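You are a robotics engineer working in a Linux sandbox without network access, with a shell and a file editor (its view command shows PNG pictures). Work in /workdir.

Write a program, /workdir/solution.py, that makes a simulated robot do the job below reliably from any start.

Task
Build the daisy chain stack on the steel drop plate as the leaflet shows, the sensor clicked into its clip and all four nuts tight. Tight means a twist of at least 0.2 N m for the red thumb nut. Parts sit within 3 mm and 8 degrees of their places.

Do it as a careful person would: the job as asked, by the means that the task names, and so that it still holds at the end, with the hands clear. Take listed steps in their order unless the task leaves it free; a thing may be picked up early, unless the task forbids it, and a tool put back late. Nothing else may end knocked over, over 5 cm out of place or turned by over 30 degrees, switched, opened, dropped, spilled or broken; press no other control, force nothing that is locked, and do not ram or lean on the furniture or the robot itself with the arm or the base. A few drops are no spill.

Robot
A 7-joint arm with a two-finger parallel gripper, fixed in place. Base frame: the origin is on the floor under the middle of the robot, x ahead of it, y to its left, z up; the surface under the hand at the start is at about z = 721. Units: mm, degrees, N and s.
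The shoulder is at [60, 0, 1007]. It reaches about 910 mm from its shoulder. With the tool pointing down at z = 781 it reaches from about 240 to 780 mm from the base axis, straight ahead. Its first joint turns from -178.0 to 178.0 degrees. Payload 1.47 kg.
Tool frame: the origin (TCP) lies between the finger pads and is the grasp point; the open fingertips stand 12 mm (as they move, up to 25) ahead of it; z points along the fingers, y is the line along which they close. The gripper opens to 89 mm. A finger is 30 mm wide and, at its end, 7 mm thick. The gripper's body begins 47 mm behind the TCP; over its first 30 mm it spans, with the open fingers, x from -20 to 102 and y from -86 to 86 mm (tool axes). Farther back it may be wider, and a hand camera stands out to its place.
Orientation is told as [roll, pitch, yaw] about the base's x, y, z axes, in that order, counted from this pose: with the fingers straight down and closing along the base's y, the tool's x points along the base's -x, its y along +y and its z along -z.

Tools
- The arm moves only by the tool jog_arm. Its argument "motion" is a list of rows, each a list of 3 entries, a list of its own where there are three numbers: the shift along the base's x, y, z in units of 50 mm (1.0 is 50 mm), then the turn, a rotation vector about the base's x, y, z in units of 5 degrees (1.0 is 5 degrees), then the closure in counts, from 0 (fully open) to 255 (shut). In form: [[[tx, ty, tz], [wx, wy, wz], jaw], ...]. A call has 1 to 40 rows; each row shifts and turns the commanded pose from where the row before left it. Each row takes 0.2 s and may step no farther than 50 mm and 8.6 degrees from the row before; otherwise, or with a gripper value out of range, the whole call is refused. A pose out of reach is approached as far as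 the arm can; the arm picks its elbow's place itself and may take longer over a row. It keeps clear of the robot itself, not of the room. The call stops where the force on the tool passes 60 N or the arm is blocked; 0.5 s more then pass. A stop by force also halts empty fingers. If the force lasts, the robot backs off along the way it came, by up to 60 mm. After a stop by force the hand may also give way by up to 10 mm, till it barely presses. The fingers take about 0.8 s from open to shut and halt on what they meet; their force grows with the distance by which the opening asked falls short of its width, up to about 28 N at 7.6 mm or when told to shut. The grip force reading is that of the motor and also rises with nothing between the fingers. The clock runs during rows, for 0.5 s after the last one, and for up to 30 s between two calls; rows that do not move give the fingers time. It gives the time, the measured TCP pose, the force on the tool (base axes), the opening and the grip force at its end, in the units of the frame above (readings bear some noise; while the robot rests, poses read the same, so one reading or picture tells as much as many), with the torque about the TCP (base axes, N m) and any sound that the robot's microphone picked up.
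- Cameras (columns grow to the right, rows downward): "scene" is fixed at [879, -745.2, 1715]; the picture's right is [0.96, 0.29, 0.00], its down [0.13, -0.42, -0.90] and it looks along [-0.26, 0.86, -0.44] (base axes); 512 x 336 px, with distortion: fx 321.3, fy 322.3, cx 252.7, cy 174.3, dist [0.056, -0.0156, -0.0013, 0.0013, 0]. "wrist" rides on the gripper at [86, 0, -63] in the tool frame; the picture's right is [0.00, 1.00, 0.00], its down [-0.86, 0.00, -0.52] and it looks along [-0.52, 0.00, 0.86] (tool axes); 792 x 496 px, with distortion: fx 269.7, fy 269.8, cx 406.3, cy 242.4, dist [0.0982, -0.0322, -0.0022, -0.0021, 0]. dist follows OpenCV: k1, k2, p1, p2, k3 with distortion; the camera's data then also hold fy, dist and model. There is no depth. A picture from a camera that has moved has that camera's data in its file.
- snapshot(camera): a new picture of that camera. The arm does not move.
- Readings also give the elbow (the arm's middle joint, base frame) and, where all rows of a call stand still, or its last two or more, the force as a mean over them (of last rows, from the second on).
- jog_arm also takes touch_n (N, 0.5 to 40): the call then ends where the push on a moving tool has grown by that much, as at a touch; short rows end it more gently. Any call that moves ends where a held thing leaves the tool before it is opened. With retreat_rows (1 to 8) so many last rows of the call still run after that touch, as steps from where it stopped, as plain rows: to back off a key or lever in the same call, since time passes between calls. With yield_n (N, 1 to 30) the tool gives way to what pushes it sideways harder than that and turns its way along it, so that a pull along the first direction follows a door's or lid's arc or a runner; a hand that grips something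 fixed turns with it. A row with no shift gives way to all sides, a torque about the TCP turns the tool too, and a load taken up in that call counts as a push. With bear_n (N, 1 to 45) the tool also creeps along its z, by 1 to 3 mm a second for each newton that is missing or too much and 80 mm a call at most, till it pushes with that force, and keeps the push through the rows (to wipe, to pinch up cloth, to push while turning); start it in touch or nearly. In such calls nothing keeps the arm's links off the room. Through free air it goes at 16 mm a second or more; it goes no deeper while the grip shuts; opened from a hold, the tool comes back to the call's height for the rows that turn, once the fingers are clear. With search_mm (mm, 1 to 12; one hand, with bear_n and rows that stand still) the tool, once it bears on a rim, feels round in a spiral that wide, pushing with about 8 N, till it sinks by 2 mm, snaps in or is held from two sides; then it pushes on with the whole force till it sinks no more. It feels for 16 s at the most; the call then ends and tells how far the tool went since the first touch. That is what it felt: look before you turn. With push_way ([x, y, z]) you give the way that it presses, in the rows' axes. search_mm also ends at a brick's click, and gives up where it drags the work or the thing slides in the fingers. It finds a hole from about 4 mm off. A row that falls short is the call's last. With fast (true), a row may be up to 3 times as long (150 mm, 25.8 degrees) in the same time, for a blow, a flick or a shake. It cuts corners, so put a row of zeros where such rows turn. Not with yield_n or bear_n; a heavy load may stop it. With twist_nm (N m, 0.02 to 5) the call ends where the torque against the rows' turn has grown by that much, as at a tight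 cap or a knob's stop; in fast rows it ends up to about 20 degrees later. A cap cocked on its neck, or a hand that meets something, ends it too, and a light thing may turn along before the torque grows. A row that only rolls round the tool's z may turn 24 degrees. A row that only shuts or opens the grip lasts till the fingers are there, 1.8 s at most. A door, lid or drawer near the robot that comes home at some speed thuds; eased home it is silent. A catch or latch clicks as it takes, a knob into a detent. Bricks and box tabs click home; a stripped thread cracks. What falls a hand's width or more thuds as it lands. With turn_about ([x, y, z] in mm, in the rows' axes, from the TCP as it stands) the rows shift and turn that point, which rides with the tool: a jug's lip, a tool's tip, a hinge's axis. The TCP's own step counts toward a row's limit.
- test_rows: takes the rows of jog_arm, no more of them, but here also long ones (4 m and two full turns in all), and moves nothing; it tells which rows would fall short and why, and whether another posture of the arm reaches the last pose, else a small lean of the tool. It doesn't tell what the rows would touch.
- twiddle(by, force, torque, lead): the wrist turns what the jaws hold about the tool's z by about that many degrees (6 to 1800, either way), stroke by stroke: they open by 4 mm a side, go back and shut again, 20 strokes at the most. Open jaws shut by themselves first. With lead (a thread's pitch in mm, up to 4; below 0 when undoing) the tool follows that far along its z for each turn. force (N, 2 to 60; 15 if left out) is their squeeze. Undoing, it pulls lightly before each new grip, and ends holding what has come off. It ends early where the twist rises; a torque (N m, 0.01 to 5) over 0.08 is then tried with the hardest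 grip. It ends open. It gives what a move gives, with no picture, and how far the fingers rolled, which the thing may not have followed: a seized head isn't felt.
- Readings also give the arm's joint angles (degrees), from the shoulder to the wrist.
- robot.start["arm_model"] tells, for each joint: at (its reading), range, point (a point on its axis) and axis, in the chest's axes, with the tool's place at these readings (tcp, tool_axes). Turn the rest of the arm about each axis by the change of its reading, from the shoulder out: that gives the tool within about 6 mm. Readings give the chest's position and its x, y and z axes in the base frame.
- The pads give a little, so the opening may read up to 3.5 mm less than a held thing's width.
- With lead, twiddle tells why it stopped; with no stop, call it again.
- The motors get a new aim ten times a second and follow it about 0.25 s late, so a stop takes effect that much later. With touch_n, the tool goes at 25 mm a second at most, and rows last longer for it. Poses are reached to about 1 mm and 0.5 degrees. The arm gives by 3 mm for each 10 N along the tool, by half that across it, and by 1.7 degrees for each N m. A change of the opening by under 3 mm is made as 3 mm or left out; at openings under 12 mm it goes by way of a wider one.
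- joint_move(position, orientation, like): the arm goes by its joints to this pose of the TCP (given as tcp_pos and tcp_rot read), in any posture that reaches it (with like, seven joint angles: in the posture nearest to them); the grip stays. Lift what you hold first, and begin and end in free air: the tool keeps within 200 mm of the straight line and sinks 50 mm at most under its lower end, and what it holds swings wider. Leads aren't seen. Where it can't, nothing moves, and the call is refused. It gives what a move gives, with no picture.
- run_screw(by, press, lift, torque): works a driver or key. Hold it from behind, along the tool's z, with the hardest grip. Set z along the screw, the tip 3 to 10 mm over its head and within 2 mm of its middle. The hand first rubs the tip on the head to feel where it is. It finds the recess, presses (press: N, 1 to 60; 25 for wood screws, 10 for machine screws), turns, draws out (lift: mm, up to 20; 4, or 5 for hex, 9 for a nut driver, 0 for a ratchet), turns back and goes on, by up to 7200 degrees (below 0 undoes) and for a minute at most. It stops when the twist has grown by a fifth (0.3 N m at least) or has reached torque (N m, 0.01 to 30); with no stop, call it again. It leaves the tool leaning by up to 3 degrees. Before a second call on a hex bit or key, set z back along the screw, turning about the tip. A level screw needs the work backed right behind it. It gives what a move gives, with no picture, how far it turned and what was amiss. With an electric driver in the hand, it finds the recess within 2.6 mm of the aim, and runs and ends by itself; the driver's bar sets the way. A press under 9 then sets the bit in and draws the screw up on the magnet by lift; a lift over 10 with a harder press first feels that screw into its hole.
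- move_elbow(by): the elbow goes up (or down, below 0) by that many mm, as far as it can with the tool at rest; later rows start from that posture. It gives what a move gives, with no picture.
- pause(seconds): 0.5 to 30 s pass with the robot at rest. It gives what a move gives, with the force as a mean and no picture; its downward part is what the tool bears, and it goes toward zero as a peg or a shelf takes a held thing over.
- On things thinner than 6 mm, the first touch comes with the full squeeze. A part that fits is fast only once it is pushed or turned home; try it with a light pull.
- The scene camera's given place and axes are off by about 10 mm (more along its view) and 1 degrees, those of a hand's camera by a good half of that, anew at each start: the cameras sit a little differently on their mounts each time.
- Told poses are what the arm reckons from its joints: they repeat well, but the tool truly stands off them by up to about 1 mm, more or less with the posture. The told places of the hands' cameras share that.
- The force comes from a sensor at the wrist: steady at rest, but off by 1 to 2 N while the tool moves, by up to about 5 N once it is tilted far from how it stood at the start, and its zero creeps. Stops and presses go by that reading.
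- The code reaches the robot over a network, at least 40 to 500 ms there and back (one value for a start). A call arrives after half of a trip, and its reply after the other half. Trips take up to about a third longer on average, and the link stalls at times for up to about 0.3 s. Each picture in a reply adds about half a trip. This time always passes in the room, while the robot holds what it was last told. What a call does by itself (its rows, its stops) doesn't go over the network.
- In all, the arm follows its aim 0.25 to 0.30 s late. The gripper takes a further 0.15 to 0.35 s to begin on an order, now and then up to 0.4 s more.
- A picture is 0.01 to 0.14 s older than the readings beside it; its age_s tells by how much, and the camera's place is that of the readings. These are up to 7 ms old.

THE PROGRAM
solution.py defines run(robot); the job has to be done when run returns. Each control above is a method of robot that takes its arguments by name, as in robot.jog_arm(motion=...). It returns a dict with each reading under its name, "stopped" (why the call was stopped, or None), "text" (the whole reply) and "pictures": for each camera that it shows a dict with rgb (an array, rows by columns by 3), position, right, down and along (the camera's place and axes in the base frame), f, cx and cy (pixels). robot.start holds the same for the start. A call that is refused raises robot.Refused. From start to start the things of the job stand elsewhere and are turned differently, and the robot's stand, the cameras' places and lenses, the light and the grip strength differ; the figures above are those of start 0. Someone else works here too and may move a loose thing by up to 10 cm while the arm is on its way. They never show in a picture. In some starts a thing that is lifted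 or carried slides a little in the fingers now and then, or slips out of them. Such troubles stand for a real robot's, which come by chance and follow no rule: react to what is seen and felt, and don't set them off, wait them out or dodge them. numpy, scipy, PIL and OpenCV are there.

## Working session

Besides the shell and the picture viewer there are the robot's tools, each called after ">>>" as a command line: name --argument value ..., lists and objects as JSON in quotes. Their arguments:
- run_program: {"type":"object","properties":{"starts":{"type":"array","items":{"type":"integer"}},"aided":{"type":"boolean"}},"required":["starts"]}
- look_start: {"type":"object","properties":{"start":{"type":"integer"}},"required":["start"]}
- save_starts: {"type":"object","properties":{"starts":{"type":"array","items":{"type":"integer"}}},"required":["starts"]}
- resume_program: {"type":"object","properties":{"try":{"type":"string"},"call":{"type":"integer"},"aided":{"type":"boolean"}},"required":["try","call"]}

Start 0 reads:
time: 0.0
tcp_pos: [199.2, 370.4, 1056.3]
tcp_rot: [0.0, 0.0, 0.1]
force: [0.0, 0.0, 0.0]
torque: [0.0, 0.0, 0.0]
grip_width: 88.7
finger_force: 0.0
joint angles: [65.7, -16.3, 3.2, 119.0, 1.0, 77.3, -111.5]
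elbow: [44.1, -27.9, 1303.0]
chest position: [-0.0, -0.1, 1007.0]
chest axes: [[1.0, 0.0002, 0.0], [-0.0002, 1.0, 0.0], [0.0, 0.0, 1.0]]
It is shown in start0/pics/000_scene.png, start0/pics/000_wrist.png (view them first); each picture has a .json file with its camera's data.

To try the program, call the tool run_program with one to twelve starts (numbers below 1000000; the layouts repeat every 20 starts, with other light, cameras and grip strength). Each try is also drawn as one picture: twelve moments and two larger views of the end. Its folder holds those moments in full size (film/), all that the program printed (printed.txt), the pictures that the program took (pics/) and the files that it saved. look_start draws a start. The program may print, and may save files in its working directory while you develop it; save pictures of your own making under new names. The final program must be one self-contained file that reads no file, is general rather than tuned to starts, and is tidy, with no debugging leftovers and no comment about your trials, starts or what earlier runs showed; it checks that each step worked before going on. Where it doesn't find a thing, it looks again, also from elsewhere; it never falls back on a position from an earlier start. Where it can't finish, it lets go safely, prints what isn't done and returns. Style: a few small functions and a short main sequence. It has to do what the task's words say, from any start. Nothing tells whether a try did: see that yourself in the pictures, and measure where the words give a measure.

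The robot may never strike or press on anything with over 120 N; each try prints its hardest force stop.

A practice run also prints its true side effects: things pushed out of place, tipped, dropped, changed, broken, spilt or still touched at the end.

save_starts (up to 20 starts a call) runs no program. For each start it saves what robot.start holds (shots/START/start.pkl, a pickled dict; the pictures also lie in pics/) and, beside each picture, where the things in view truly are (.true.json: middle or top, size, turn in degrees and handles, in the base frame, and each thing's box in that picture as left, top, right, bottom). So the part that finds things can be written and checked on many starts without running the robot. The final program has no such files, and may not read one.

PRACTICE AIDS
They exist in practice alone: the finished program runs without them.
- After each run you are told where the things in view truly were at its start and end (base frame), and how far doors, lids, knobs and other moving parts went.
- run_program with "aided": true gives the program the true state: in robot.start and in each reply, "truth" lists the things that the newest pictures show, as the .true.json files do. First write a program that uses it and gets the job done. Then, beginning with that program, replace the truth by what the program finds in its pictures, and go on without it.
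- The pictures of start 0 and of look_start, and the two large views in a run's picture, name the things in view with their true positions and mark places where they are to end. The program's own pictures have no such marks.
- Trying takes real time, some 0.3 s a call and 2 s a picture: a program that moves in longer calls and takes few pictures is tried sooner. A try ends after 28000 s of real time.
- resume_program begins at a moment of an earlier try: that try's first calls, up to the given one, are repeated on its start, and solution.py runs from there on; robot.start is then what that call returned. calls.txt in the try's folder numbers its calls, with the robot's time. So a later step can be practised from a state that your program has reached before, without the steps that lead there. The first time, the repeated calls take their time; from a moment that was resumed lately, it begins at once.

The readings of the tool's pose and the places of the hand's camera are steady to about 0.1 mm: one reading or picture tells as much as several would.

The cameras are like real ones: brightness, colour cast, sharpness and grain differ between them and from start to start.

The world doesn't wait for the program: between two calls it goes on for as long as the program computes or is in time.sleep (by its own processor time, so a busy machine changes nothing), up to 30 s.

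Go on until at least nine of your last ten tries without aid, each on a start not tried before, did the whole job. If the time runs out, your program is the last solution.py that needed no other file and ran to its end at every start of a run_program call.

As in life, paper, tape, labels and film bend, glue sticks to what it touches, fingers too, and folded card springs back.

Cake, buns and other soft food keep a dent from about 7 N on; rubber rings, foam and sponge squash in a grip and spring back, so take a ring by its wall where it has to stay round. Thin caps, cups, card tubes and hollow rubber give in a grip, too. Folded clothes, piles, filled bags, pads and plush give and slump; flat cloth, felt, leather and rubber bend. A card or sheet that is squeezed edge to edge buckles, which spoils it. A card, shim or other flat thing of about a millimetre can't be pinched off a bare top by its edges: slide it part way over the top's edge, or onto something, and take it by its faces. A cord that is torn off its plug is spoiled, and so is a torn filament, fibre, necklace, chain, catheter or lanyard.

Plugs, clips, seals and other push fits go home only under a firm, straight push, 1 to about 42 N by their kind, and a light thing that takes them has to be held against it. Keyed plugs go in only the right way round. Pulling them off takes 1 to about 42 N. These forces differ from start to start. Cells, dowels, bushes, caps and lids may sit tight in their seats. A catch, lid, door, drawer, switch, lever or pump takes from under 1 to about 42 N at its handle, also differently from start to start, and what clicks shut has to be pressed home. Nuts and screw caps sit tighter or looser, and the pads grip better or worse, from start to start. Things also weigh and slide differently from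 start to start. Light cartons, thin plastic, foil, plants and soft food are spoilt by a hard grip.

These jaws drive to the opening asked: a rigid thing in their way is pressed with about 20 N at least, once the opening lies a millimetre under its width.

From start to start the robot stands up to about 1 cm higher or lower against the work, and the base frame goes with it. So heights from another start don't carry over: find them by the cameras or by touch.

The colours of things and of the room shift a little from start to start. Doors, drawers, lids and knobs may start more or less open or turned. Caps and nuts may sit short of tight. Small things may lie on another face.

```bash
cd /workdir; ls -laR . | head -50; cat start0/pics/*.json; nproc; free -g
```

```text
.:
total 16
drwxr-xr-x  4 agent agent 4096 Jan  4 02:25 .
drwxr-xr-x 22 root  root  4096 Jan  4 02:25 ..
drwxr-xr-x  2 agent agent 4096 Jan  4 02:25 pics
drwxr-xr-x  3 agent agent 4096 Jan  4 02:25 start0

./pics:
total 8
drwxr-xr-x 2 agent agent 4096 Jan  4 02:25 .
drwxr-xr-x 4 agent agent 4096 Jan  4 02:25 ..

./start0:
total 12
drwxr-xr-x 3 agent agent 4096 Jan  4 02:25 .
drwxr-xr-x 4 agent agent 4096 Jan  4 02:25 ..
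drwxr-xr-x 2 agent agent 4096 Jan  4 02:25 pics

./start0/pics:
total 844
drwxr-xr-x 2 agent agent   4096 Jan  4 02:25 .
drwxr-xr-x 3 agent agent   4096 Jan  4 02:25 ..
-rw-r--r-- 1 agent agent    274 Jan  1  1970 000_scene.json
-rw-r--r-- 1 agent agent 302628 Jan  1  1970 000_scene.png
-rw-r--r-- 1 agent agent    273 Jan  1  1970 000_wrist.json
-rw-r--r-- 1 agent agent 542135 Jan  1  1970 000_wrist.png
{"position": [879.0, -745.2, 1715.0], "right": [0.9566, 0.2913, 0.0], "down": [0.1292, -0.4241, -0.8963], "along": [-0.2611, 0.8574, -0.4434], "f": 321.3, "cx": 252.7, "cy": 174.3, "fy": 322.3, "dist": [0.056, -0.0156, -0.0013, 0.0013, 0], "model": "radial", "age_s": 0.019}{"position": [113.8, 370.4, 1118.3], "right": [-0.0014, 1.0, 0.0007], "down": [0.8561, 0.0009, 0.5167], "along": [0.5167, 0.0013, -0.8561], "f": 269.7, "cx": 406.3, "cy": 242.4, "fy": 269.8, "dist": [0.0982, -0.0322, -0.0022, -0.0021, 0], "model": "radial", "age_s": 0.044}2
               total        used        free      shared  buff/cache   available
Mem:               3           0           3           0           0           3
Swap:              0           0           0
```

View /workdir/start0/pics/000_scene.png

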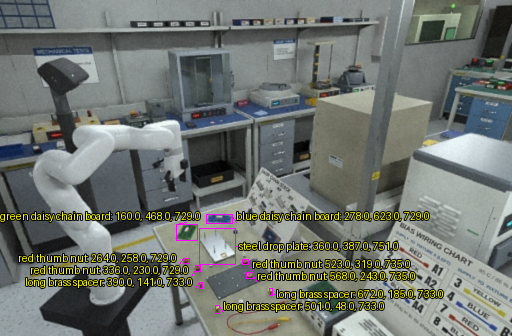

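View /workdir/start0/pics/000_wrist.png

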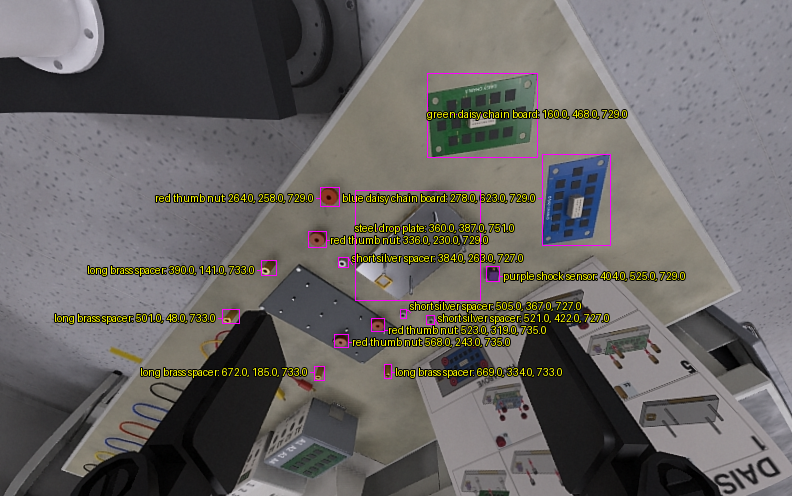

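>>> save_starts --starts '[0,1,2,3,4,5,6,7,8,9,10,11,12,13,14,15,16,17,18,19]'

```text
shots/0: start.pkl, pics/000_scene.true.json, pics/000_wrist.true.json
shots/1: start.pkl, pics/000_scene.true.json, pics/000_wrist.true.json
shots/2: start.pkl, pics/000_scene.true.json, pics/000_wrist.true.json
shots/3: start.pkl, pics/000_scene.true.json, pics/000_wrist.true.json
shots/4: start.pkl, pics/000_scene.true.json, pics/000_wrist.true.json
shots/5: start.pkl, pics/000_scene.true.json, pics/000_wrist.true.json
shots/6: start.pkl, pics/000_scene.true.json, pics/000_wrist.true.json
shots/7: start.pkl, pics/000_scene.true.json, pics/000_wrist.true.json
shots/8: start.pkl, pics/000_scene.true.json, pics/000_wrist.true.json
shots/9: start.pkl, pics/000_scene.true.json, pics/000_wrist.true.json
shots/10: start.pkl, pics/000_scene.true.json, pics/000_wrist.true.json
shots/11: start.pkl, pics/000_scene.true.json, pics/000_wrist.true.json
shots/12: start.pkl, pics/000_scene.true.json, pics/000_wrist.true.json
shots/13: start.pkl, pics/000_scene.true.json, pics/000_wrist.true.json
shots/14: start.pkl, pics/000_scene.true.json, pics/000_wrist.true.json
shots/15: start.pkl, pics/000_scene.true.json, pics/000_wrist.true.json
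shots/16: start.pkl, pics/000_scene.true.json, pics/000_wrist.true.json
shots/17: start.pkl, pics/000_scene.true.json, pics/000_wrist.true.json
shots/18: start.pkl, pics/000_scene.true.json, pics/000_wrist.true.json
shots/19: start.pkl, pics/000_scene.true.json, pics/000_wrist.true.json
```

```bash
cd /workdir; ls -R shots/0; cat shots/0/pics/000_wrist.true.json; echo; cat shots/0/pics/000_scene.true.json; python3 -c "
import pickle
d=pickle.load(open('shots/0/start.pkl','rb'))
for k,v in d.items():
    if k!='pictures': print(k,v)
print({k:{a:(b if a!='rgb' else b.shape) for a,b in v.items()} for k,v in d['pictures'].items()})
"; python3 -V; pip list 2>/dev/null
```

```text
shots/0:
pics
start.pkl

shots/0/pics:
000_scene.json
000_scene.png
000_scene.true.json
000_wrist.json
000_wrist.png
000_wrist.true.json
{"time_s": 0.0, "things": [{"name": "long brass spacer", "centre": [501.0, 48.0, 733.0], "size": [14.0, 14.0, 24.0], "yaw": -11.0, "tilt": 0, "foot_top_z": [721.0, 745.0], "box": [222, 309, 239, 323]}, {"name": "short silver spacer", "centre": [384.0, 263.0, 727.0], "size": [14.0, 14.0, 12.0], "yaw": -134.0, "tilt": 0, "foot_top_z": [721.0, 733.0], "box": [338, 257, 348, 267]}, {"name": "long brass spacer", "centre": [672.0, 185.0, 733.0], "size": [14.0, 14.0, 24.0], "yaw": 96.0, "tilt": 0, "foot_top_z": [721.0, 745.0], "box": [314, 366, 324, 380]}, {"name": "short silver spacer", "centre": [521.0, 422.0, 727.0], "size": [14.0, 14.0, 12.0], "yaw": 19.0, "tilt": 0, "foot_top_z": [721.0, 733.0], "box": [426, 315, 434, 324]}, {"name": "long brass spacer", "centre": [669.0, 334.0, 733.0], "size": [14.0, 14.0, 24.0], "yaw": 76.0, "tilt": 0, "foot_top_z": [721.0, 745.0], "box": [384, 364, 391, 378]}, {"name": "short silver spacer", "centre": [505.0, 367.0, 727.0], "size":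 [14.0, 14.0, 12.0], "yaw": 122.0, "tilt": 0, "foot_top_z": [721.0, 733.0], "box": [400, 309, 406, 318]}, {"name": "long brass spacer", "centre": [390.0, 141.0, 733.0], "size": [14.0, 14.0, 24.0], "yaw": -80.0, "tilt": 0, "foot_top_z": [721.0, 745.0], "box": [261, 260, 276, 275]}, {"name": "green daisy chain board", "centre": [160.0, 468.0, 729.0], "size": [132.0, 77.0, 17.0], "yaw": -82.0, "tilt": 0, "foot_top_z": [721.0, 738.0], "box": [427, 73, 537, 157]}, {"name": "blue daisy chain board", "centre": [278.0, 623.0, 729.0], "size": [132.0, 77.0, 17.0], "yaw": 11.0, "tilt": 0, "foot_top_z": [721.0, 738.0], "box": [542, 154, 610, 245]}, {"name": "red thumb nut", "centre": [523.0, 319.0, 735.0], "size": [25.0, 25.0, 15.0], "yaw": 55.0, "tilt": 0, "foot_top_z": [727.0, 742.0], "box": [371, 318, 384, 331]}, {"name": "red thumb nut", "centre": [264.0, 258.0, 729.0], "size": [25.0, 25.0, 15.0], "yaw": -124.0, "tilt": 0, "foot_top_z": [721.0, 736.0], "box": [320, 187, 339, 206]}, {"name": "red thumb nut", "centre": [336.0, 230.0, 729.0], "size": [25.0, 25.0, 15.0], "yaw": 4.0, "tilt": 0, "foot_top_z": [721.0, 736.0], "box": [308, 231, 326, 247]}, {"name": "red thumb nut", "centre": [568.0, 243.0, 735.0], "size": [25.0, 25.0, 15.0], "yaw": -75.0, "tilt": 0, "foot_top_z": [727.0, 742.0], "box": [334, 334, 348, 347]}, {"name": "purple shock sensor", "centre": [404.0, 525.0, 729.0], "size": [16.0, 16.0, 24.0], "yaw": -177.0, "tilt": 90, "foot_top_z": [721.0, 737.0], "box": [486, 266, 499, 281]}, {"name": "steel drop plate", "centre": [360.0, 387.0, 751.0], "size": [192.0, 104.0, 61.0], "yaw": -43.0, "tilt": 0, "foot_top_z": [721.0, 782.0], "box": [355, 190, 480, 300]}]}
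{"time_s": 0.0, "things": [{"name": "long brass spacer", "centre": [501.0, 48.0, 733.0], "size": [14.0, 14.0, 24.0], "yaw": -11.0, "tilt": 0, "foot_top_z": [721.0, 745.0], "box": [215, 305, 219, 313]}, {"name": "short silver spacer", "centre": [384.0, 263.0, 727.0], "size": [14.0, 14.0, 12.0], "yaw": -134.0, "tilt": 0, "foot_top_z": [721.0, 733.0]}, {"name": "long brass spacer", "centre": [672.0, 185.0, 733.0], "size": [14.0, 14.0, 24.0], "yaw": 96.0, "tilt": 0, "foot_top_z": [721.0, 745.0], "box": [269, 288, 272, 295]}, {"name": "short silver spacer", "centre": [521.0, 422.0, 727.0], "size": [14.0, 14.0, 12.0], "yaw": 19.0, "tilt": 0, "foot_top_z": [721.0, 733.0]}, {"name": "long brass spacer", "centre": [669.0, 334.0, 733.0], "size": [14.0, 14.0, 24.0], "yaw": 76.0, "tilt": 0, "foot_top_z": [721.0, 745.0]}, {"name": "short silver spacer", "centre": [505.0, 367.0, 727.0], "size": [14.0, 14.0, 12.0], "yaw": 122.0, "tilt": 0, "foot_top_z": [721.0, 733.0]}, {"name": "long brass spacer", "centre": [390.0, 141.0, 733.0], "size": [14.0, 14.0, 24.0], "yaw": -80.0, "tilt": 0, "foot_top_z": [721.0, 745.0], "box": [199, 282, 202, 288]}, {"name": "green daisy chain board", "centre": [160.0, 468.0, 729.0], "size": [132.0, 77.0, 17.0], "yaw": -82.0, "tilt": 0, "foot_top_z": [721.0, 738.0], "box": [176, 224, 197, 240]}, {"name": "blue daisy chain board", "centre": [278.0, 623.0, 729.0], "size": [132.0, 77.0, 17.0], "yaw": 11.0, "tilt": 0, "foot_top_z": [721.0, 738.0], "box": [206, 214, 232, 223]}, {"name": "red thumb nut", "centre": [523.0, 319.0, 735.0], "size": [25.0, 25.0, 15.0], "yaw": 55.0, "tilt": 0, "foot_top_z": [727.0, 742.0], "box": [242, 259, 248, 264]}, {"name": "red thumb nut", "centre": [264.0, 258.0, 729.0], "size": [25.0, 25.0, 15.0], "yaw": -124.0, "tilt": 0, "foot_top_z":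 [721.0, 736.0], "box": [183, 258, 189, 263]}, {"name": "red thumb nut", "centre": [336.0, 230.0, 729.0], "size": [25.0, 25.0, 15.0], "yaw": 4.0, "tilt": 0, "foot_top_z": [721.0, 736.0], "box": [195, 265, 200, 271]}, {"name": "red thumb nut", "centre": [568.0, 243.0, 735.0], "size": [25.0, 25.0, 15.0], "yaw": -75.0, "tilt": 0, "foot_top_z": [727.0, 742.0], "box": [246, 272, 253, 278]}, {"name": "purple shock sensor", "centre": [404.0, 525.0, 729.0], "size": [16.0, 16.0, 24.0], "yaw": -177.0, "tilt": 90, "foot_top_z": [721.0, 737.0]}, {"name": "steel drop plate", "centre": [360.0, 387.0, 751.0], "size": [192.0, 104.0, 61.0], "yaw": -43.0, "tilt": 0, "foot_top_z": [721.0, 782.0], "box": [199, 228, 235, 264]}]}stopped None
text time: 0.0
tcp_pos: [199.2, 370.4, 1056.3]
tcp_rot: [0.0, 0.0, 0.1]
force: [0.0, 0.0, 0.0]
torque: [0.0, 0.0, 0.0]
grip_width: 88.7
finger_force: 0.0
joint angles: [65.7, -16.3, 3.2, 119.0, 1.0, 77.3, -111.5]
elbow: [44.1, -27.9, 1303.0]
chest position: [-0.0, -0.1, 1007.0]
chest axes: [[1.0, 0.0002, 0.0], [-0.0002, 1.0, 0.0], [0.0, 0.0, 1.0]]
time 0.0
tcp_pos [199.2, 370.4, 1056.3]
tcp_rot [0.0, 0.0, 0.1]
force [0.0, 0.0, 0.0]
torque [0.0, 0.0, 0.0]
grip_width 88.7
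finger_force 0.0
joint angles [65.7, -16.3, 3.2, 119.0, 1.0, 77.3, -111.5]
elbow [44.1, -27.9, 1303.0]
chest position [-0.0, -0.1, 1007.0]
chest axes [[1.0, 0.0002, 0.0], [-0.0002, 1.0, 0.0], [0.0, 0.0, 1.0]]
arm_model {'at': [65.66, -16.29, 3.2, 118.98, 0.96, 77.26, -111.52], 'range': [[-175.0, 175.0], [-116.0, 118.0], [-175.0, 175.0], [-3.0, 181.0], [-175.0, 175.0], [-95.0, 178.0], [-175.0, 175.0]], 'point': [[60.0, 0.0, 0.0], [60.0, 0.0, 0.0], [26.1, -74.9, 281.2], [44.2, -27.8, 295.9], [171.6, 299.4, 296.2], [171.6, 299.4, 296.2], [199.3, 370.2, 199.2]], 'axis': [[0.0, 0.0, 1.0], [-0.9112, 0.4121, 0.0], [-0.1156, -0.2556, 0.9599], [-0.9318, 0.3627, -0.0156], [0.357, 0.9078, -0.2201], [-0.9306, 0.3661, 0.0008], [-0.0006, 0.0007, -1.0]], 'slides': [False, False, False, False, False, False, False], 'tcp': [199.3, 370.3, 49.4], 'tool_axes': [[-1.0, -0.0008, 0.0006], [-0.0008, 1.0, 0.0007], [-0.0006, 0.0007, -1.0]]}
{'scene': {'position': array([ 879. , -745.2, 1715. ]), 'right': array([0.9566, 0.2913, 0.    ]), 'down': array([ 0.1292, -0.4241, -0.8963]), 'along': array([-0.2611,  0.8574, -0.4434]), 'f': 321.3, 'cx': 252.7, 'cy': 174.3, 'fy': 322.3, 'dist': array([ 0.056 , -0.0156, -0.0013,  0.0013,  0.    ]), 'model': 'radial', 'age_s': 0.019, 'rgb': (336, 512, 3)}, 'wrist': {'position': array([ 113.8,  370.4, 1118.3]), 'right': array([-1.4e-03,  1.0e+00,  7.0e-04]), 'down': array([0.8561, 0.0009, 0.5167]), 'along': array([ 0.5167,  0.0013, -0.8561]), 'f': 269.7, 'cx': 406.3, 'cy': 242.4, 'fy': 269.8, 'dist': array([ 0.0982, -0.0322, -0.0022, -0.0021,  0.    ]), 'model': 'radial', 'age_s': 0.044, 'rgb': (496, 792, 3)}}
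Python 3.13.15
```

```bash
cd /workdir; cat > /tmp/a.py <<'E'
import json,pickle,numpy as np,cv2,scipy
print(cv2.__version__,np.__version__,scipy.__version__)
ims=[]
for s in range(20):
    d=pickle.load(open(f'shots/{s}/start.pkl','rb'))
    print('==',s,d['tcp_pos'],d['tcp_rot'],d['joint angles'],d['chest position'], d['pictures']['wrist']['f'],d['pictures']['wrist']['rgb'].shape, d['pictures']['wrist']['position'],d['pictures']['scene']['position'])
    T={}
    for c in('wrist','scene'):
        for t in json.load(open(f'shots/{s}/pics/000_{c}.true.json'))['things']:
            T[(t['name'],tuple(t['centre']))]=t
    for k in sorted(T):
        t=T[k];print('   ',t['name'],t['centre'],t['size'],t['yaw'],t['tilt'],t['foot_top_z'], round(np.hypot(t['centre'][0]-60,t['centre'][1])))
    ims.append(d['pictures']['wrist']['rgb'][...,::-1])
for k in range(5):
    cv2.imwrite(f'/tmp/m{k}.png',np.vstack([np.hstack(ims[4*k:4*k+2]),np.hstack(ims[4*k+2:4*k+4])]))
E
python3 /tmp/a.py | cut -c1-220 | head -150
```

```text
4.12.0 2.3.5 1.16.1
== 0 [199.2, 370.4, 1056.3] [0.0, 0.0, 0.1] [65.7, -16.3, 3.2, 119.0, 1.0, 77.3, -111.5] [-0.0, -0.1, 1007.0] 269.7 (496, 792, 3) [ 113.8  370.4 1118.3] [ 879.  -745.2 1715. ]
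    blue daisy chain board [278.0, 623.0, 729.0] [132.0, 77.0, 17.0] 11.0 0 [721.0, 738.0] 660
    green daisy chain board [160.0, 468.0, 729.0] [132.0, 77.0, 17.0] -82.0 0 [721.0, 738.0] 479
    long brass spacer [390.0, 141.0, 733.0] [14.0, 14.0, 24.0] -80.0 0 [721.0, 745.0] 359
    long brass spacer [501.0, 48.0, 733.0] [14.0, 14.0, 24.0] -11.0 0 [721.0, 745.0] 444
    long brass spacer [669.0, 334.0, 733.0] [14.0, 14.0, 24.0] 76.0 0 [721.0, 745.0] 695
    long brass spacer [672.0, 185.0, 733.0] [14.0, 14.0, 24.0] 96.0 0 [721.0, 745.0] 639
    purple shock sensor [404.0, 525.0, 729.0] [16.0, 16.0, 24.0] -177.0 90 [721.0, 737.0] 628
    red thumb nut [264.0, 258.0, 729.0] [25.0, 25.0, 15.0] -124.0 0 [721.0, 736.0] 329
    red thumb nut [336.0, 230.0, 729.0] [25.0, 25.0, 15.0] 4.0 0 [721.0, 736.0] 359
    red thumb nut [523.0, 319.0, 735.0] [25.0, 25.0, 15.0] 55.0 0 [727.0, 742.0] 562
    red thumb nut [568.0, 243.0, 735.0] [25.0, 25.0, 15.0] -75.0 0 [727.0, 742.0] 563
    short silver spacer [384.0, 263.0, 727.0] [14.0, 14.0, 12.0] -134.0 0 [721.0, 733.0] 417
    short silver spacer [505.0, 367.0, 727.0] [14.0, 14.0, 12.0] 122.0 0 [721.0, 733.0] 577
    short silver spacer [521.0, 422.0, 727.0] [14.0, 14.0, 12.0] 19.0 0 [721.0, 733.0] 625
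    steel drop plate [360.0, 387.0, 751.0] [192.0, 104.0, 61.0] -43.0 0 [721.0, 782.0] 490
== 1 [213.0, 418.0, 992.3] [0.0, -0.1, 0.0] [69.8, -5.6, 0.2, 119.0, 0.0, 66.6, -110.1] [-0.1, 0.1, 1006.9] 269.7 (496, 792, 3) [ 127.4  418.  1054.1] [ 564.6 -761.6 1665.2]
    blue daisy chain board [290.0, 654.0, 721.0] [132.0, 77.0, 17.0] -152.0 0 [713.0, 729.0] 693
    green daisy chain board [148.0, 531.0, 721.0] [132.0, 77.0, 17.0] -78.0 0 [713.0, 729.0] 538
    long brass spacer [476.0, 162.0, 725.0] [14.0, 14.0, 24.0] 107.0 0 [713.0, 737.0] 446
    long brass spacer [494.0, 488.0, 725.0] [14.0, 14.0, 24.0] 125.0 0 [713.0, 737.0] 653
    long brass spacer [507.0, 118.0, 725.0] [14.0, 14.0, 24.0] 48.0 0 [713.0, 737.0] 462
    long brass spacer [571.0, 352.0, 731.0] [14.0, 14.0, 24.0] -51.0 0 [719.0, 743.0] 621
    purple shock sensor [453.0, 531.0, 721.0] [16.0, 16.0, 24.0] -45.0 90 [713.0, 729.0] 661
    red thumb nut [342.0, 360.0, 720.0] [25.0, 25.0, 15.0] -16.0 0 [713.0, 728.0] 457
    red thumb nut [391.0, 308.0, 720.0] [25.0, 25.0, 15.0] -68.0 0 [713.0, 728.0] 452
    red thumb nut [543.0, 531.0, 720.0] [25.0, 25.0, 15.0] -3.0 0 [713.0, 728.0] 718
    red thumb nut [640.0, 159.0, 720.0] [25.0, 25.0, 15.0] 166.0 0 [713.0, 728.0] 601
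    short silver spacer [411.0, 616.0, 719.0] [14.0, 14.0, 12.0] 116.0 0 [713.0, 725.0] 709
    short silver spacer [528.0, 396.0, 719.0] [14.0, 14.0, 12.0] 1.0 0 [713.0, 725.0] 613
    short silver spacer [755.0, 286.0, 719.0] [14.0, 14.0, 12.0] 12.0 0 [713.0, 725.0] 752
    steel drop plate [397.0, 450.0, 743.0] [192.0, 104.0, 61.0] -42.0 0 [713.0, 773.0] 562
== 2 [188.1, 383.5, 1020.4] [0.1, 0.0, 0.0] [72.3, -14.2, -0.7, 123.0, -0.2, 71.1, -108.3] [0.1, 0.1, 1006.8] 269.7 (496, 792, 3) [ 102.5  383.5 1082.2] [ 1117.5 -1254.7  1561.6]
    blue daisy chain board [392.0, 598.0, 735.0] [132.0, 77.0, 17.0] 39.0 0 [726.0, 743.0] 684
    green daisy chain board [270.0, 412.0, 735.0] [132.0, 77.0, 17.0] -142.0 0 [726.0, 743.0] 462
    long brass spacer [525.0, 196.0, 738.0] [14.0, 14.0, 24.0] 16.0 0 [726.0, 750.0] 505
    long brass spacer [685.0, 29.0, 738.0] [14.0, 14.0, 24.0] 94.0 0 [726.0, 750.0] 626
    long brass spacer [737.0, 90.0, 738.0] [14.0, 14.0, 24.0] -150.0 0 [726.0, 750.0] 683
    long brass spacer [794.0, 117.0, 738.0] [14.0, 14.0, 24.0] -120.0 0 [726.0, 750.0] 743
    purple shock sensor [392.0, 491.0, 734.0] [16.0, 16.0, 24.0] -117.0 90 [726.0, 742.0] 593
    red thumb nut [345.0, 229.0, 734.0] [25.0, 25.0, 15.0] 73.0 0 [726.0, 741.0] 366
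    red thumb nut [558.0, 340.0, 734.0] [25.0, 25.0, 15.0] 61.0 0 [726.0, 741.0] 603
    red thumb nut [641.0, 335.0, 734.0] [25.0, 25.0, 15.0] 155.0 0 [726.0, 741.0] 671
    red thumb nut [678.0, 277.0, 734.0] [25.0, 25.0, 15.0] 138.0 0 [726.0, 741.0] 677
    short silver spacer [326.0, 324.0, 732.0] [14.0, 14.0, 12.0] -9.0 0 [726.0, 738.0] 419
    short silver spacer [433.0, 76.0, 732.0] [14.0, 14.0, 12.0] -4.0 0 [726.0, 738.0] 381
    short silver spacer [591.0, 377.0, 732.0] [14.0, 14.0, 12.0] 142.0 0 [726.0, 738.0] 651
    steel drop plate [449.0, 304.0, 757.0] [192.0, 104.0, 61.0] -49.0 0 [726.0, 787.0] 494
== 3 [109.3, 497.9, 971.6] [0.0, 0.0, 0.0] [83.7, 5.6, 0.7, 109.4, -0.1, 64.9, -95.6] [-0.0, 0.1, 1007.0] 269.7 (496, 792, 3) [  23.7  498.  1033.3] [ 577.6 -791.1 1449.7]
    blue daisy chain board [221.0, 460.0, 721.0] [132.0, 77.0, 17.0] -72.0 0 [713.0, 729.0] 487
    green daisy chain board [129.0, 594.0, 721.0] [132.0, 77.0, 17.0] 35.0 0 [713.0, 729.0] 598
    long brass spacer [289.0, 306.0, 725.0] [14.0, 14.0, 24.0] 82.0 0 [713.0, 737.0] 382
    long brass spacer [509.0, 165.0, 725.0] [14.0, 14.0, 24.0] 148.0 0 [713.0, 737.0] 478
    long brass spacer [548.0, 354.0, 731.0] [14.0, 14.0, 24.0] -165.0 0 [719.0, 743.0] 603
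    long brass spacer [722.0, 396.0, 725.0] [14.0, 14.0, 24.0] -71.0 0 [713.0, 737.0] 771
    purple shock sensor [273.0, 752.0, 721.0] [16.0, 16.0, 24.0] -167.0 90 [713.0, 729.0] 782
    red thumb nut [344.0, 401.0, 720.0] [25.0, 25.0, 15.0] -128.0 0 [713.0, 728.0] 491
    red thumb nut [369.0, 240.0, 720.0] [25.0, 25.0, 15.0] 174.0 0 [713.0, 728.0] 391
    red thumb nut [442.0, 608.0, 720.0] [25.0, 25.0, 15.0] 99.0 0 [713.0, 728.0] 718
    red thumb nut [508.0, 391.0, 727.0] [25.0, 25.0, 15.0] 71.0 4 [718.0, 735.0] 595
    short silver spacer [439.0, 235.0, 725.0] [14.0, 14.0, 12.0] 90.0 1 [719.0, 731.0] 446
    short silver spacer [474.0, 283.0, 725.0] [14.0, 14.0, 12.0] -164.0 0 [719.0, 731.0] 501
    short silver spacer [545.0, 545.0, 719.0] [14.0, 14.0, 12.0] -126.0 0 [713.0, 725.0] 730
    short silver spacer [605.0, 302.0, 719.0] [14.0, 14.0, 12.0] 132.0 0 [713.0, 725.0] 623
    steel drop plate [354.0, 511.0, 743.0] [192.0, 104.0, 61.0] -47.0 0 [713.0, 773.0] 590
== 4 [89.1, 390.3, 1024.9] [-0.1, 0.0, 0.0] [84.8, -16.7, 0.9, 124.5, 0.2, 72.2, -94.5] [-0.0, -0.1, 1006.9] 269.7 (496, 792, 3) [   3.5  390.9 1086.7] [  57.7  496.6 1261.1]
    blue daisy chain board [247.0, 648.0, 732.0] [132.0, 77.0, 17.0] -32.0 0 [724.0, 740.0] 674
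    green daisy chain board [313.0, 782.0, 732.0] [132.0, 77.0, 17.0] 44.0 0 [724.0, 740.0] 822
    long brass spacer [241.0, 354.0, 736.0] [14.0, 14.0, 24.0] -178.0 0 [724.0, 748.0] 398
    long brass spacer [439.0, 541.0, 736.0] [14.0, 14.0, 24.0] 90.0 0 [724.0, 748.0] 661
    long brass spacer [468.0, 464.0, 736.0] [14.0, 14.0, 24.0] 104.0 0 [724.0, 748.0] 618
    long brass spacer [513.0, 536.0, 736.0] [14.0, 14.0, 24.0] 78.0 0 [724.0, 748.0] 702
    purple shock sensor [420.0, 624.0, 732.0] [16.0, 16.0, 24.0] 70.0 90 [724.0, 740.0] 720
    red thumb nut [336.0, 285.0, 731.0] [25.0, 25.0, 15.0] -166.0 0 [724.0, 739.0] 397
    red thumb nut [500.0, 293.0, 737.0] [25.0, 25.0, 15.0] -120.0 0 [730.0, 745.0] 529
    red thumb nut [532.0, 140.0, 731.0] [25.0, 25.0, 15.0] 168.0 0 [724.0, 739.0] 492
    red thumb nut [720.0, 247.0, 731.0] [25.0, 25.0, 15.0] 1.0 0 [724.0, 739.0] 705
    short silver spacer [311.0, 337.0, 730.0] [14.0, 14.0, 12.0] 126.0 0 [724.0, 736.0] 420
    short silver spacer [396.0, 295.0, 730.0] [14.0, 14.0, 12.0] -89.0 0 [724.0, 736.0] 447
    short silver spacer [483.0, 193.0, 736.0] [14.0, 14.0, 12.0] -99.0 0 [730.0, 742.0] 465
    short silver spacer [680.0, 295.0, 730.0] [14.0, 14.0, 12.0] 30.0 0 [724.0, 736.0] 687
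    steel drop plate [373.0, 451.0, 754.0] [192.0, 104.0, 61.0] -46.0 0 [724.0, 784.0] 549
== 5 [277.5, 344.8, 968.4] [-0.1, 0.1, 0.0] [55.1, -11.6, 2.5, 129.0, 0.6, 62.7, -122.7] [-0.1, 0.0, 1007.0] 269.7 (496, 792, 3) [ 192.2  344.9 1030.3] [ 1389.9 -1391.2  2015.1]
    blue daisy chain board [203.0, 661.0, 732.0] [132.0, 77.0, 17.0] 56.0 0 [724.0, 740.0] 676
    green daisy chain board [109.0, 461.0, 732.0] [132.0, 77.0, 17.0] 97.0 0 [724.0, 740.0] 464
    long brass spacer [268.0, 279.0, 736.0] [14.0, 14.0, 24.0] -22.0 0 [724.0, 748.0] 348
    long brass spacer [283.0, 338.0, 736.0] [14.0, 14.0, 24.0] 51.0 0 [724.0, 748.0] 405
    long brass spacer [310.0, 373.0, 736.0] [14.0, 14.0, 24.0] -85.0 0 [724.0, 748.0] 449
    long brass spacer [316.0, 684.0, 736.0] [14.0, 14.0, 24.0] 144.0 0 [724.0, 748.0] 730
    purple shock sensor [127.0, 712.0, 732.0] [16.0, 16.0, 24.0] 1.0 90 [724.0, 740.0] 715
    red thumb nut [395.0, 601.0, 731.0] [25.0, 25.0, 15.0] 123.0 0 [724.0, 739.0] 688
    red thumb nut [428.0, 318.0, 737.0] [25.0, 25.0, 15.0] 4.0 0 [730.0, 745.0] 486
    red thumb nut [442.0, 626.0, 731.0] [25.0, 25.0, 15.0] 108.0 0 [724.0, 739.0] 733
    red thumb nut [452.0, 514.0, 731.0] [25.0, 25.0, 15.0] -122.0 0 [724.0, 739.0] 646
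    short silver spacer [255.0, 374.0, 730.0] [14.0, 14.0, 12.0] -22.0 0 [724.0, 736.0] 422
    short silver spacer [387.0, 180.0, 730.0] [14.0, 14.0, 12.0] 178.0 0 [724.0, 736.0] 373
    short silver spacer [508.0, 194.0, 730.0] [14.0, 14.0, 12.0] 119.0 0 [724.0, 736.0] 488
    short silver spacer [581.0, 250.0, 730.0] [14.0, 14.0, 12.0] 164.0 0 [724.0, 736.0] 578
    steel drop plate [289.0, 500.0, 754.0] [192.0, 104.0, 61.0] -39.0 0 [724.0, 784.0] 550
== 6 [506.5, -168.5, 970.3] [0.0, 0.0, 0.0] [-2.9, 1.5, -17.9, 114.8, 0.6, 63.8, 158.9] [-0.1, -0.2, 1007.0] 269.7 (496, 792, 3) [ 420.9 -168.4 1032.3] [  54.4  639.6 1280.6]
    blue daisy chain board [553.0, 470.0, 736.0] [132.0, 77.0, 17.0] -178.0 0 [727.0, 744.0] 681
    green daisy chain board [322.0, 437.0, 736.0] [132.0, 77.0, 17.0] -112.0 0 [727.0, 744.0] 510
    long brass spacer [316.0, -6.0, 739.0] [14.0, 14.0, 24.0] 146.0 0 [727.0, 751.0] 256
    long brass spacer [378.0, 325.0, 739.0] [14.0, 14.0, 24.0] -148.0 0 [727.0, 751.0] 455
    long brass spacer [489.0, 108.0, 739.0] [14.0, 14.0, 24.0] -177.0 0 [727.0, 751.0] 442
    long brass spacer [620.0, 376.0, 739.0] [14.0, 14.0, 24.0] 113.0 0 [727.0, 751.0] 675
    purple shock sensor [637.0, 324.0, 735.0] [16.0, 16.0, 24.0] 24.0 90 [727.0, 743.0] 662
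    red banana plug [538.0, -189.0, 733.0] [12.0, 12.0, 56.0] -84.0 90 [727.0, 739.0] 514
    red thumb nut [323.0, 146.0, 735.0] [25.0, 25.0, 15.0] 140.0 0 [727.0, 742.0] 301
    red thumb nut [468.0, -109.0, 735.0] [25.0, 25.0, 15.0] 18.0 0 [727.0, 742.0] 422
    red thumb nut [482.0, 26.0, 741.0] [25.0, 25.0, 15.0] -144.0 0 [733.0, 748.0] 423
    red thumb nut [639.0, 217.0, 735.0] [25.0, 25.0, 15.0] 7.0 0 [727.0, 742.0] 618
    short silver spacer [388.0, 238.0, 733.0] [14.0, 14.0, 12.0] 12.0 0 [727.0, 739.0] 405
    short silver spacer [579.0, -78.0, 733.0] [14.0, 14.0, 12.0] -21.0 0 [727.0, 739.0] 525
    short silver spacer [615.0, 47.0, 739.0] [14.0, 14.0, 12.0] 73.0 0 [733.0, 745.0] 557
    short silver spacer [704.0, -23.0, 733.0] [14.0, 14.0, 12.0] -159.0 0 [727.0, 739.0] 644
== 7 [126.4, 349.1, 978.6] [0.0, -0.1, 0.1] [79.3, -22.7, 0.0, 137.4, -0.1, 65.3, -100.8] [0.0, -0.2, 1006.9] 269.7 (496, 792, 3) [  40.5  348.7 1040.2] [1051.  -965.9 2086.4]
    blue daisy chain board [313.0, 657.0, 719.0] [132.0, 77.0, 17.0] 125.0 0 [710.0, 727.0] 704
    green daisy chain board [10.0, 618.0, 719.0] [132.0, 77.0, 17.0] 145.0 0 [710.0, 727.0] 620
    long brass spacer [156.0, 371.0, 722.0] [14.0, 14.0, 24.0] 116.0 0 [710.0, 734.0] 383
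    long brass spacer [331.0, 208.0, 722.0] [14.0, 14.0, 24.0] -6.0 0 [710.0, 734.0] 342
    long brass spacer [352.0, 515.0, 722.0] [14.0, 14.0, 24.0] 100.0 0 [710.0, 734.0] 592
    purple shock sensor [144.0, 568.0, 718.0] [16.0, 16.0, 24.0] -173.0 90 [710.0, 726.0] 574
    red thumb nut [80.0, 424.0, 718.0] [25.0, 25.0, 15.0] 138.0 0 [710.0, 725.0] 424
    red thumb nut [278.0, 314.0, 718.0] [25.0, 25.0, 15.0] -37.0 0 [710.0, 725.0] 382
    red thumb nut [532.0, 285.0, 718.0] [25.0, 25.0, 15.0] 159.0 0 [710.0, 725.0] 551
    short silver spacer [100.0, 477.0, 716.0] [14.0, 14.0, 12.0] 26.0 0 [710.0, 722.0] 479
    short silver spacer [188.0, 343.0, 716.0] [14.0, 14.0, 12.0] -35.0 0 [710.0, 722.0] 366
    short silver spacer [380.0, 453.0, 716.0] [14.0, 14.0, 12.0] 123.0 0 [710.0, 722.0] 555
    short silver spacer [582.0, 424.0, 716.0] [14.0, 14.0, 12.0] -25.0 0 [710.0, 722.0] 673
    steel drop plate [248.0, 487.0, 741.0] [192.0, 104.0, 61.0] -41.0 0 [710.0, 771.0] 522
== 8 [480.7, 231.9, 967.7] [0.0, 0.0, 0.0] [19.7, 2.2, 9.4, 114.3, -0.4, 63.5, -150.8] [0.1, 0.1, 1007.1] 269.7 (496, 792, 3) [ 395.3  232.5 1029.4] [ 1551.7 -1292.2  1594.1]
    blue daisy chain board [115.0, 654.0, 721.0] [132.0, 77.0, 17.0] -60.0 0 [713.0, 729.0] 656
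    green daisy chain board [34.0, 497.0, 721.0] [132.0, 77.0, 17.0] 4.0 0 [713.0, 729.0] 498
    long brass spacer [449.0, 507.0, 725.0] [14.0, 14.0, 24.0] -163.0 0 [713.0, 737.0] 639
    long brass spacer [457.0, 281.0, 731.0] [14.0, 14.0, 24.0] 104.0 0 [719.0, 743.0] 486
    long brass spacer [459.0, 365.0, 731.0] [14.0, 14.0, 24.0] -175.0 0 [719.0, 743.0] 541
    long brass spacer [546.0, 441.0, 725.0] [14.0, 14.0, 24.0] 162.0 0 [713.0, 737.0] 656
    purple shock sensor [311.0, 536.0, 721.0] [16.0, 16.0, 24.0] 154.0 90 [713.0, 729.0] 592
    red banana plug [635.0, 199.0, 719.0] [12.0, 12.0, 56.0] -32.0 90 [713.0, 725.0] 608Traceback (most recent call last):
  File "/tmp/a.py", line 12, in <module>
    t=T[k];print('   ',t['name'],t['centre'],t['size'],t['yaw'],t['tilt'],t['foot_top_z'], round(np.hypot(t['centre'][0]-60,t['centre'][1])))
                                             ~^^^^^^^^
KeyError: 'size'
```

View /tmp/m0.png

```text
The path /tmp/m0.png does not exist. Please provide a valid path.
```

```bash
cd /workdir; sed -i "s/t\['size'\],t\['yaw'\],t\['tilt'\],t\['foot_top_z'\]/t.get('size'),t.get('yaw'),t.get('tilt'),t.get('foot_top_z')/" /tmp/a.py; python3 /tmp/a.py > /tmp/all.txt; grep '^==' /tmp/all.txt | cut -c1-110; grep -v '^==' /tmp/all.txt | sed 's/\[.*//' | sort | uniq -c; grep plate /tmp/all.txt; grep sensor /tmp/all.txt; grep -E 'spacer|nut|board' /tmp/all.txt | awk '$(NF-3)>1'; echo; grep -E 'spacer|nut|board|sensor' /tmp/all.txt | awk '$NF>745 || $NF<300'
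```

```text
== 0 [199.2, 370.4, 1056.3] [0.0, 0.0, 0.1] [65.7, -16.3, 3.2, 119.0, 1.0, 77.3, -111.5] [-0.0, -0.1, 1007.0] 
== 1 [213.0, 418.0, 992.3] [0.0, -0.1, 0.0] [69.8, -5.6, 0.2, 119.0, 0.0, 66.6, -110.1] [-0.1, 0.1, 1006.9] 26
== 2 [188.1, 383.5, 1020.4] [0.1, 0.0, 0.0] [72.3, -14.2, -0.7, 123.0, -0.2, 71.1, -108.3] [0.1, 0.1, 1006.8] 
== 3 [109.3, 497.9, 971.6] [0.0, 0.0, 0.0] [83.7, 5.6, 0.7, 109.4, -0.1, 64.9, -95.6] [-0.0, 0.1, 1007.0] 269.
== 4 [89.1, 390.3, 1024.9] [-0.1, 0.0, 0.0] [84.8, -16.7, 0.9, 124.5, 0.2, 72.2, -94.5] [-0.0, -0.1, 1006.9] 2
== 5 [277.5, 344.8, 968.4] [-0.1, 0.1, 0.0] [55.1, -11.6, 2.5, 129.0, 0.6, 62.7, -122.7] [-0.1, 0.0, 1007.0] 2
== 6 [506.5, -168.5, 970.3] [0.0, 0.0, 0.0] [-2.9, 1.5, -17.9, 114.8, 0.6, 63.8, 158.9] [-0.1, -0.2, 1007.0] 2
== 7 [126.4, 349.1, 978.6] [0.0, -0.1, 0.1] [79.3, -22.7, 0.0, 137.4, -0.1, 65.3, -100.8] [0.0, -0.2, 1006.9] 
== 8 [480.7, 231.9, 967.7] [0.0, 0.0, 0.0] [19.7, 2.2, 9.4, 114.3, -0.4, 63.5, -150.8] [0.1, 0.1, 1007.1] 269.
== 9 [307.8, 400.6, 1059.0] [0.0, 0.0, 0.0] [57.6, -1.7, 0.7, 103.7, 0.0, 78.0, -121.7] [0.1, -0.0, 1007.1] 26
== 10 [456.4, 75.5, 998.3] [0.0, 0.0, 0.0] [92.5, -42.8, -63.8, 123.4, -38.1, 81.2, -136.8] [0.1, -0.2, 1007.0
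== 11 [447.1, 120.1, 980.2] [0.0, 0.0, 0.0] [95.0, -37.0, -64.6, 126.1, -34.3, 74.8, -134.1] [0.0, -0.1, 1006.
== 12 [296.9, 400.1, 1050.4] [-0.1, 0.0, 0.0] [59.1, -2.8, 0.2, 106.4, 0.0, 76.5, -120.6] [-0.1, -0.1, 1007.1]
== 13 [461.4, 40.2, 1043.1] [0.0, -0.1, -0.1] [88.8, -43.4, -60.4, 117.1, -36.7, 88.2, -141.7] [-0.0, 0.2, 100
== 14 [109.8, 421.7, 990.6] [0.0, 0.0, 0.0] [82.0, -9.4, 1.2, 123.2, 0.2, 66.2, -97.0] [-0.1, -0.1, 1007.0] 26
== 15 [447.2, 120.2, 1019.0] [0.0, 0.0, -0.1] [96.7, -39.1, -61.7, 120.7, -34.1, 82.0, -133.1] [-0.0, -0.0, 10
== 16 [215.0, 393.1, 1051.9] [0.1, -0.1, -0.1] [67.6, -11.1, 0.8, 114.8, 0.1, 76.2, -111.5] [0.1, -0.0, 1007.1
== 17 [460.1, 94.7, 1042.4] [0.0, 0.0, -0.3] [91.2, -35.0, -60.5, 116.6, -30.2, 83.4, -140.1] [0.1, -0.1, 1006
== 18 [117.2, 520.4, 962.6] [0.0, 0.0, 0.0] [82.2, 10.4, 1.6, 104.9, -0.3, 64.7, -96.0] [0.0, 0.1, 1007.0] 269
== 19 [325.8, 412.5, 1036.7] [0.0, 0.0, -0.1] [56.5, 2.2, 0.7, 102.8, 0.0, 75.0, -122.7] [-0.1, -0.0, 1006.9] 
     19     blue daisy chain board 
      1     daisy chain stack leaflet 
     20     green daisy chain board 
     76     long brass spacer 
     18     purple shock sensor 
      7     red banana plug 
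      6     red test lead 
     79     red thumb nut 
     72     short silver spacer 
     13     steel drop plate 
      2     yellow test lead 
      1 4.12.0 2.3.5 1.16.1
    steel drop plate [360.0, 387.0, 751.0] [192.0, 104.0, 61.0] -43.0 0 [721.0, 782.0] 490
    steel drop plate [397.0, 450.0, 743.0] [192.0, 104.0, 61.0] -42.0 0 [713.0, 773.0] 562
    steel drop plate [449.0, 304.0, 757.0] [192.0, 104.0, 61.0] -49.0 0 [726.0, 787.0] 494
    steel drop plate [354.0, 511.0, 743.0] [192.0, 104.0, 61.0] -47.0 0 [713.0, 773.0] 590
    steel drop plate [373.0, 451.0, 754.0] [192.0, 104.0, 61.0] -46.0 0 [724.0, 784.0] 549
    steel drop plate [289.0, 500.0, 754.0] [192.0, 104.0, 61.0] -39.0 0 [724.0, 784.0] 550
    steel drop plate [248.0, 487.0, 741.0] [192.0, 104.0, 61.0] -41.0 0 [710.0, 771.0] 522
    steel drop plate [315.0, 463.0, 751.0] [192.0, 104.0, 61.0] -45.0 0 [721.0, 781.0] 529
    steel drop plate [283.0, 478.0, 757.0] [192.0, 104.0, 61.0] -46.0 0 [726.0, 787.0] 527
    steel drop plate [448.0, 420.0, 743.0] [192.0, 104.0, 61.0] -49.0 0 [712.0, 773.0] 572
    steel drop plate [314.0, 435.0, 753.0] [192.0, 104.0, 61.0] -48.0 0 [723.0, 783.0] 504
    steel drop plate [312.0, 497.0, 748.0] [192.0, 104.0, 61.0] -44.0 0 [718.0, 779.0] 557
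    steel drop plate [230.0, 533.0, 756.0] [192.0, 104.0, 61.0] -40.0 0 [726.0, 786.0] 559
    purple shock sensor [404.0, 525.0, 729.0] [16.0, 16.0, 24.0] -177.0 90 [721.0, 737.0] 628
    purple shock sensor [453.0, 531.0, 721.0] [16.0, 16.0, 24.0] -45.0 90 [713.0, 729.0] 661
    purple shock sensor [392.0, 491.0, 734.0] [16.0, 16.0, 24.0] -117.0 90 [726.0, 742.0] 593
    purple shock sensor [273.0, 752.0, 721.0] [16.0, 16.0, 24.0] -167.0 90 [713.0, 729.0] 782
    purple shock sensor [420.0, 624.0, 732.0] [16.0, 16.0, 24.0] 70.0 90 [724.0, 740.0] 720
    purple shock sensor [127.0, 712.0, 732.0] [16.0, 16.0, 24.0] 1.0 90 [724.0, 740.0] 715
    purple shock sensor [637.0, 324.0, 735.0] [16.0, 16.0, 24.0] 24.0 90 [727.0, 743.0] 662
    purple shock sensor [144.0, 568.0, 718.0] [16.0, 16.0, 24.0] -173.0 90 [710.0, 726.0] 574
    purple shock sensor [311.0, 536.0, 721.0] [16.0, 16.0, 24.0] 154.0 90 [713.0, 729.0] 592
    purple shock sensor [116.0, 525.0, 729.0] [16.0, 16.0, 24.0] -156.0 90 [721.0, 737.0] 528
    purple shock sensor [465.0, 546.0, 720.0] [16.0, 16.0, 24.0] 47.0 90 [712.0, 728.0] 680
    purple shock sensor [341.0, 700.0, 722.0] [16.0, 16.0, 24.0] 148.0 90 [714.0, 730.0] 754
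    purple shock sensor [406.0, 634.0, 734.0] [16.0, 16.0, 24.0] -175.0 90 [726.0, 742.0] 722
    purple shock sensor [572.0, 439.0, 737.0] [16.0, 16.0, 24.0] -141.0 90 [729.0, 745.0] 674
    purple shock sensor [413.0, 584.0, 720.0] [16.0, 16.0, 24.0] -180.0 90 [712.0, 728.0] 682
    purple shock sensor [82.0, 495.0, 731.0] [16.0, 16.0, 24.0] -69.0 90 [723.0, 739.0] 495
    purple shock sensor [460.0, 581.0, 726.0] [16.0, 16.0, 24.0] 58.0 90 [718.0, 734.0] 705
    purple shock sensor [132.0, 612.0, 734.0] [16.0, 16.0, 24.0] -46.0 90 [726.0, 742.0] 616
    red thumb nut [508.0, 391.0, 727.0] [25.0, 25.0, 15.0] 71.0 4 [718.0, 735.0] 595
    red thumb nut [416.0, 285.0, 740.0] [25.0, 25.0, 15.0] 112.0 4 [732.0, 749.0] 456
    red thumb nut [688.0, 343.0, 722.0] [25.0, 25.0, 15.0] -34.0 41 [706.0, 739.0] 716
    red thumb nut [379.0, 374.0, 740.0] [25.0, 25.0, 15.0] 97.0 4 [731.0, 748.0] 492

    short silver spacer [755.0, 286.0, 719.0] [14.0, 14.0, 12.0] 12.0 0 [713.0, 725.0] 752
    long brass spacer [722.0, 396.0, 725.0] [14.0, 14.0, 24.0] -71.0 0 [713.0, 737.0] 771
    purple shock sensor [273.0, 752.0, 721.0] [16.0, 16.0, 24.0] -167.0 90 [713.0, 729.0] 782
    green daisy chain board [313.0, 782.0, 732.0] [132.0, 77.0, 17.0] 44.0 0 [724.0, 740.0] 822
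    long brass spacer [316.0, -6.0, 739.0] [14.0, 14.0, 24.0] 146.0 0 [727.0, 751.0] 256
    red thumb nut [662.0, 473.0, 728.0] [25.0, 25.0, 15.0] 133.0 0 [721.0, 736.0] 766
    purple shock sensor [341.0, 700.0, 722.0] [16.0, 16.0, 24.0] 148.0 90 [714.0, 730.0] 754
    short silver spacer [754.0, 351.0, 735.0] [14.0, 14.0, 12.0] -85.0 0 [729.0, 741.0] 778
    red thumb nut [820.0, 353.0, 720.0] [25.0, 25.0, 15.0] 179.0 0 [712.0, 727.0] 838
    short silver spacer [700.0, 416.0, 718.0] [14.0, 14.0, 12.0] 89.0 0 [712.0, 724.0] 763
    blue daisy chain board [265.0, 793.0, 726.0] [132.0, 77.0, 17.0] 134.0 0 [718.0, 735.0] 819
    red thumb nut [655.0, 451.0, 725.0] [25.0, 25.0, 15.0] -168.0 0 [718.0, 733.0] 747
    blue daisy chain board [135.0, 750.0, 734.0] [132.0, 77.0, 17.0] 148.0 0 [726.0, 742.0] 754
```

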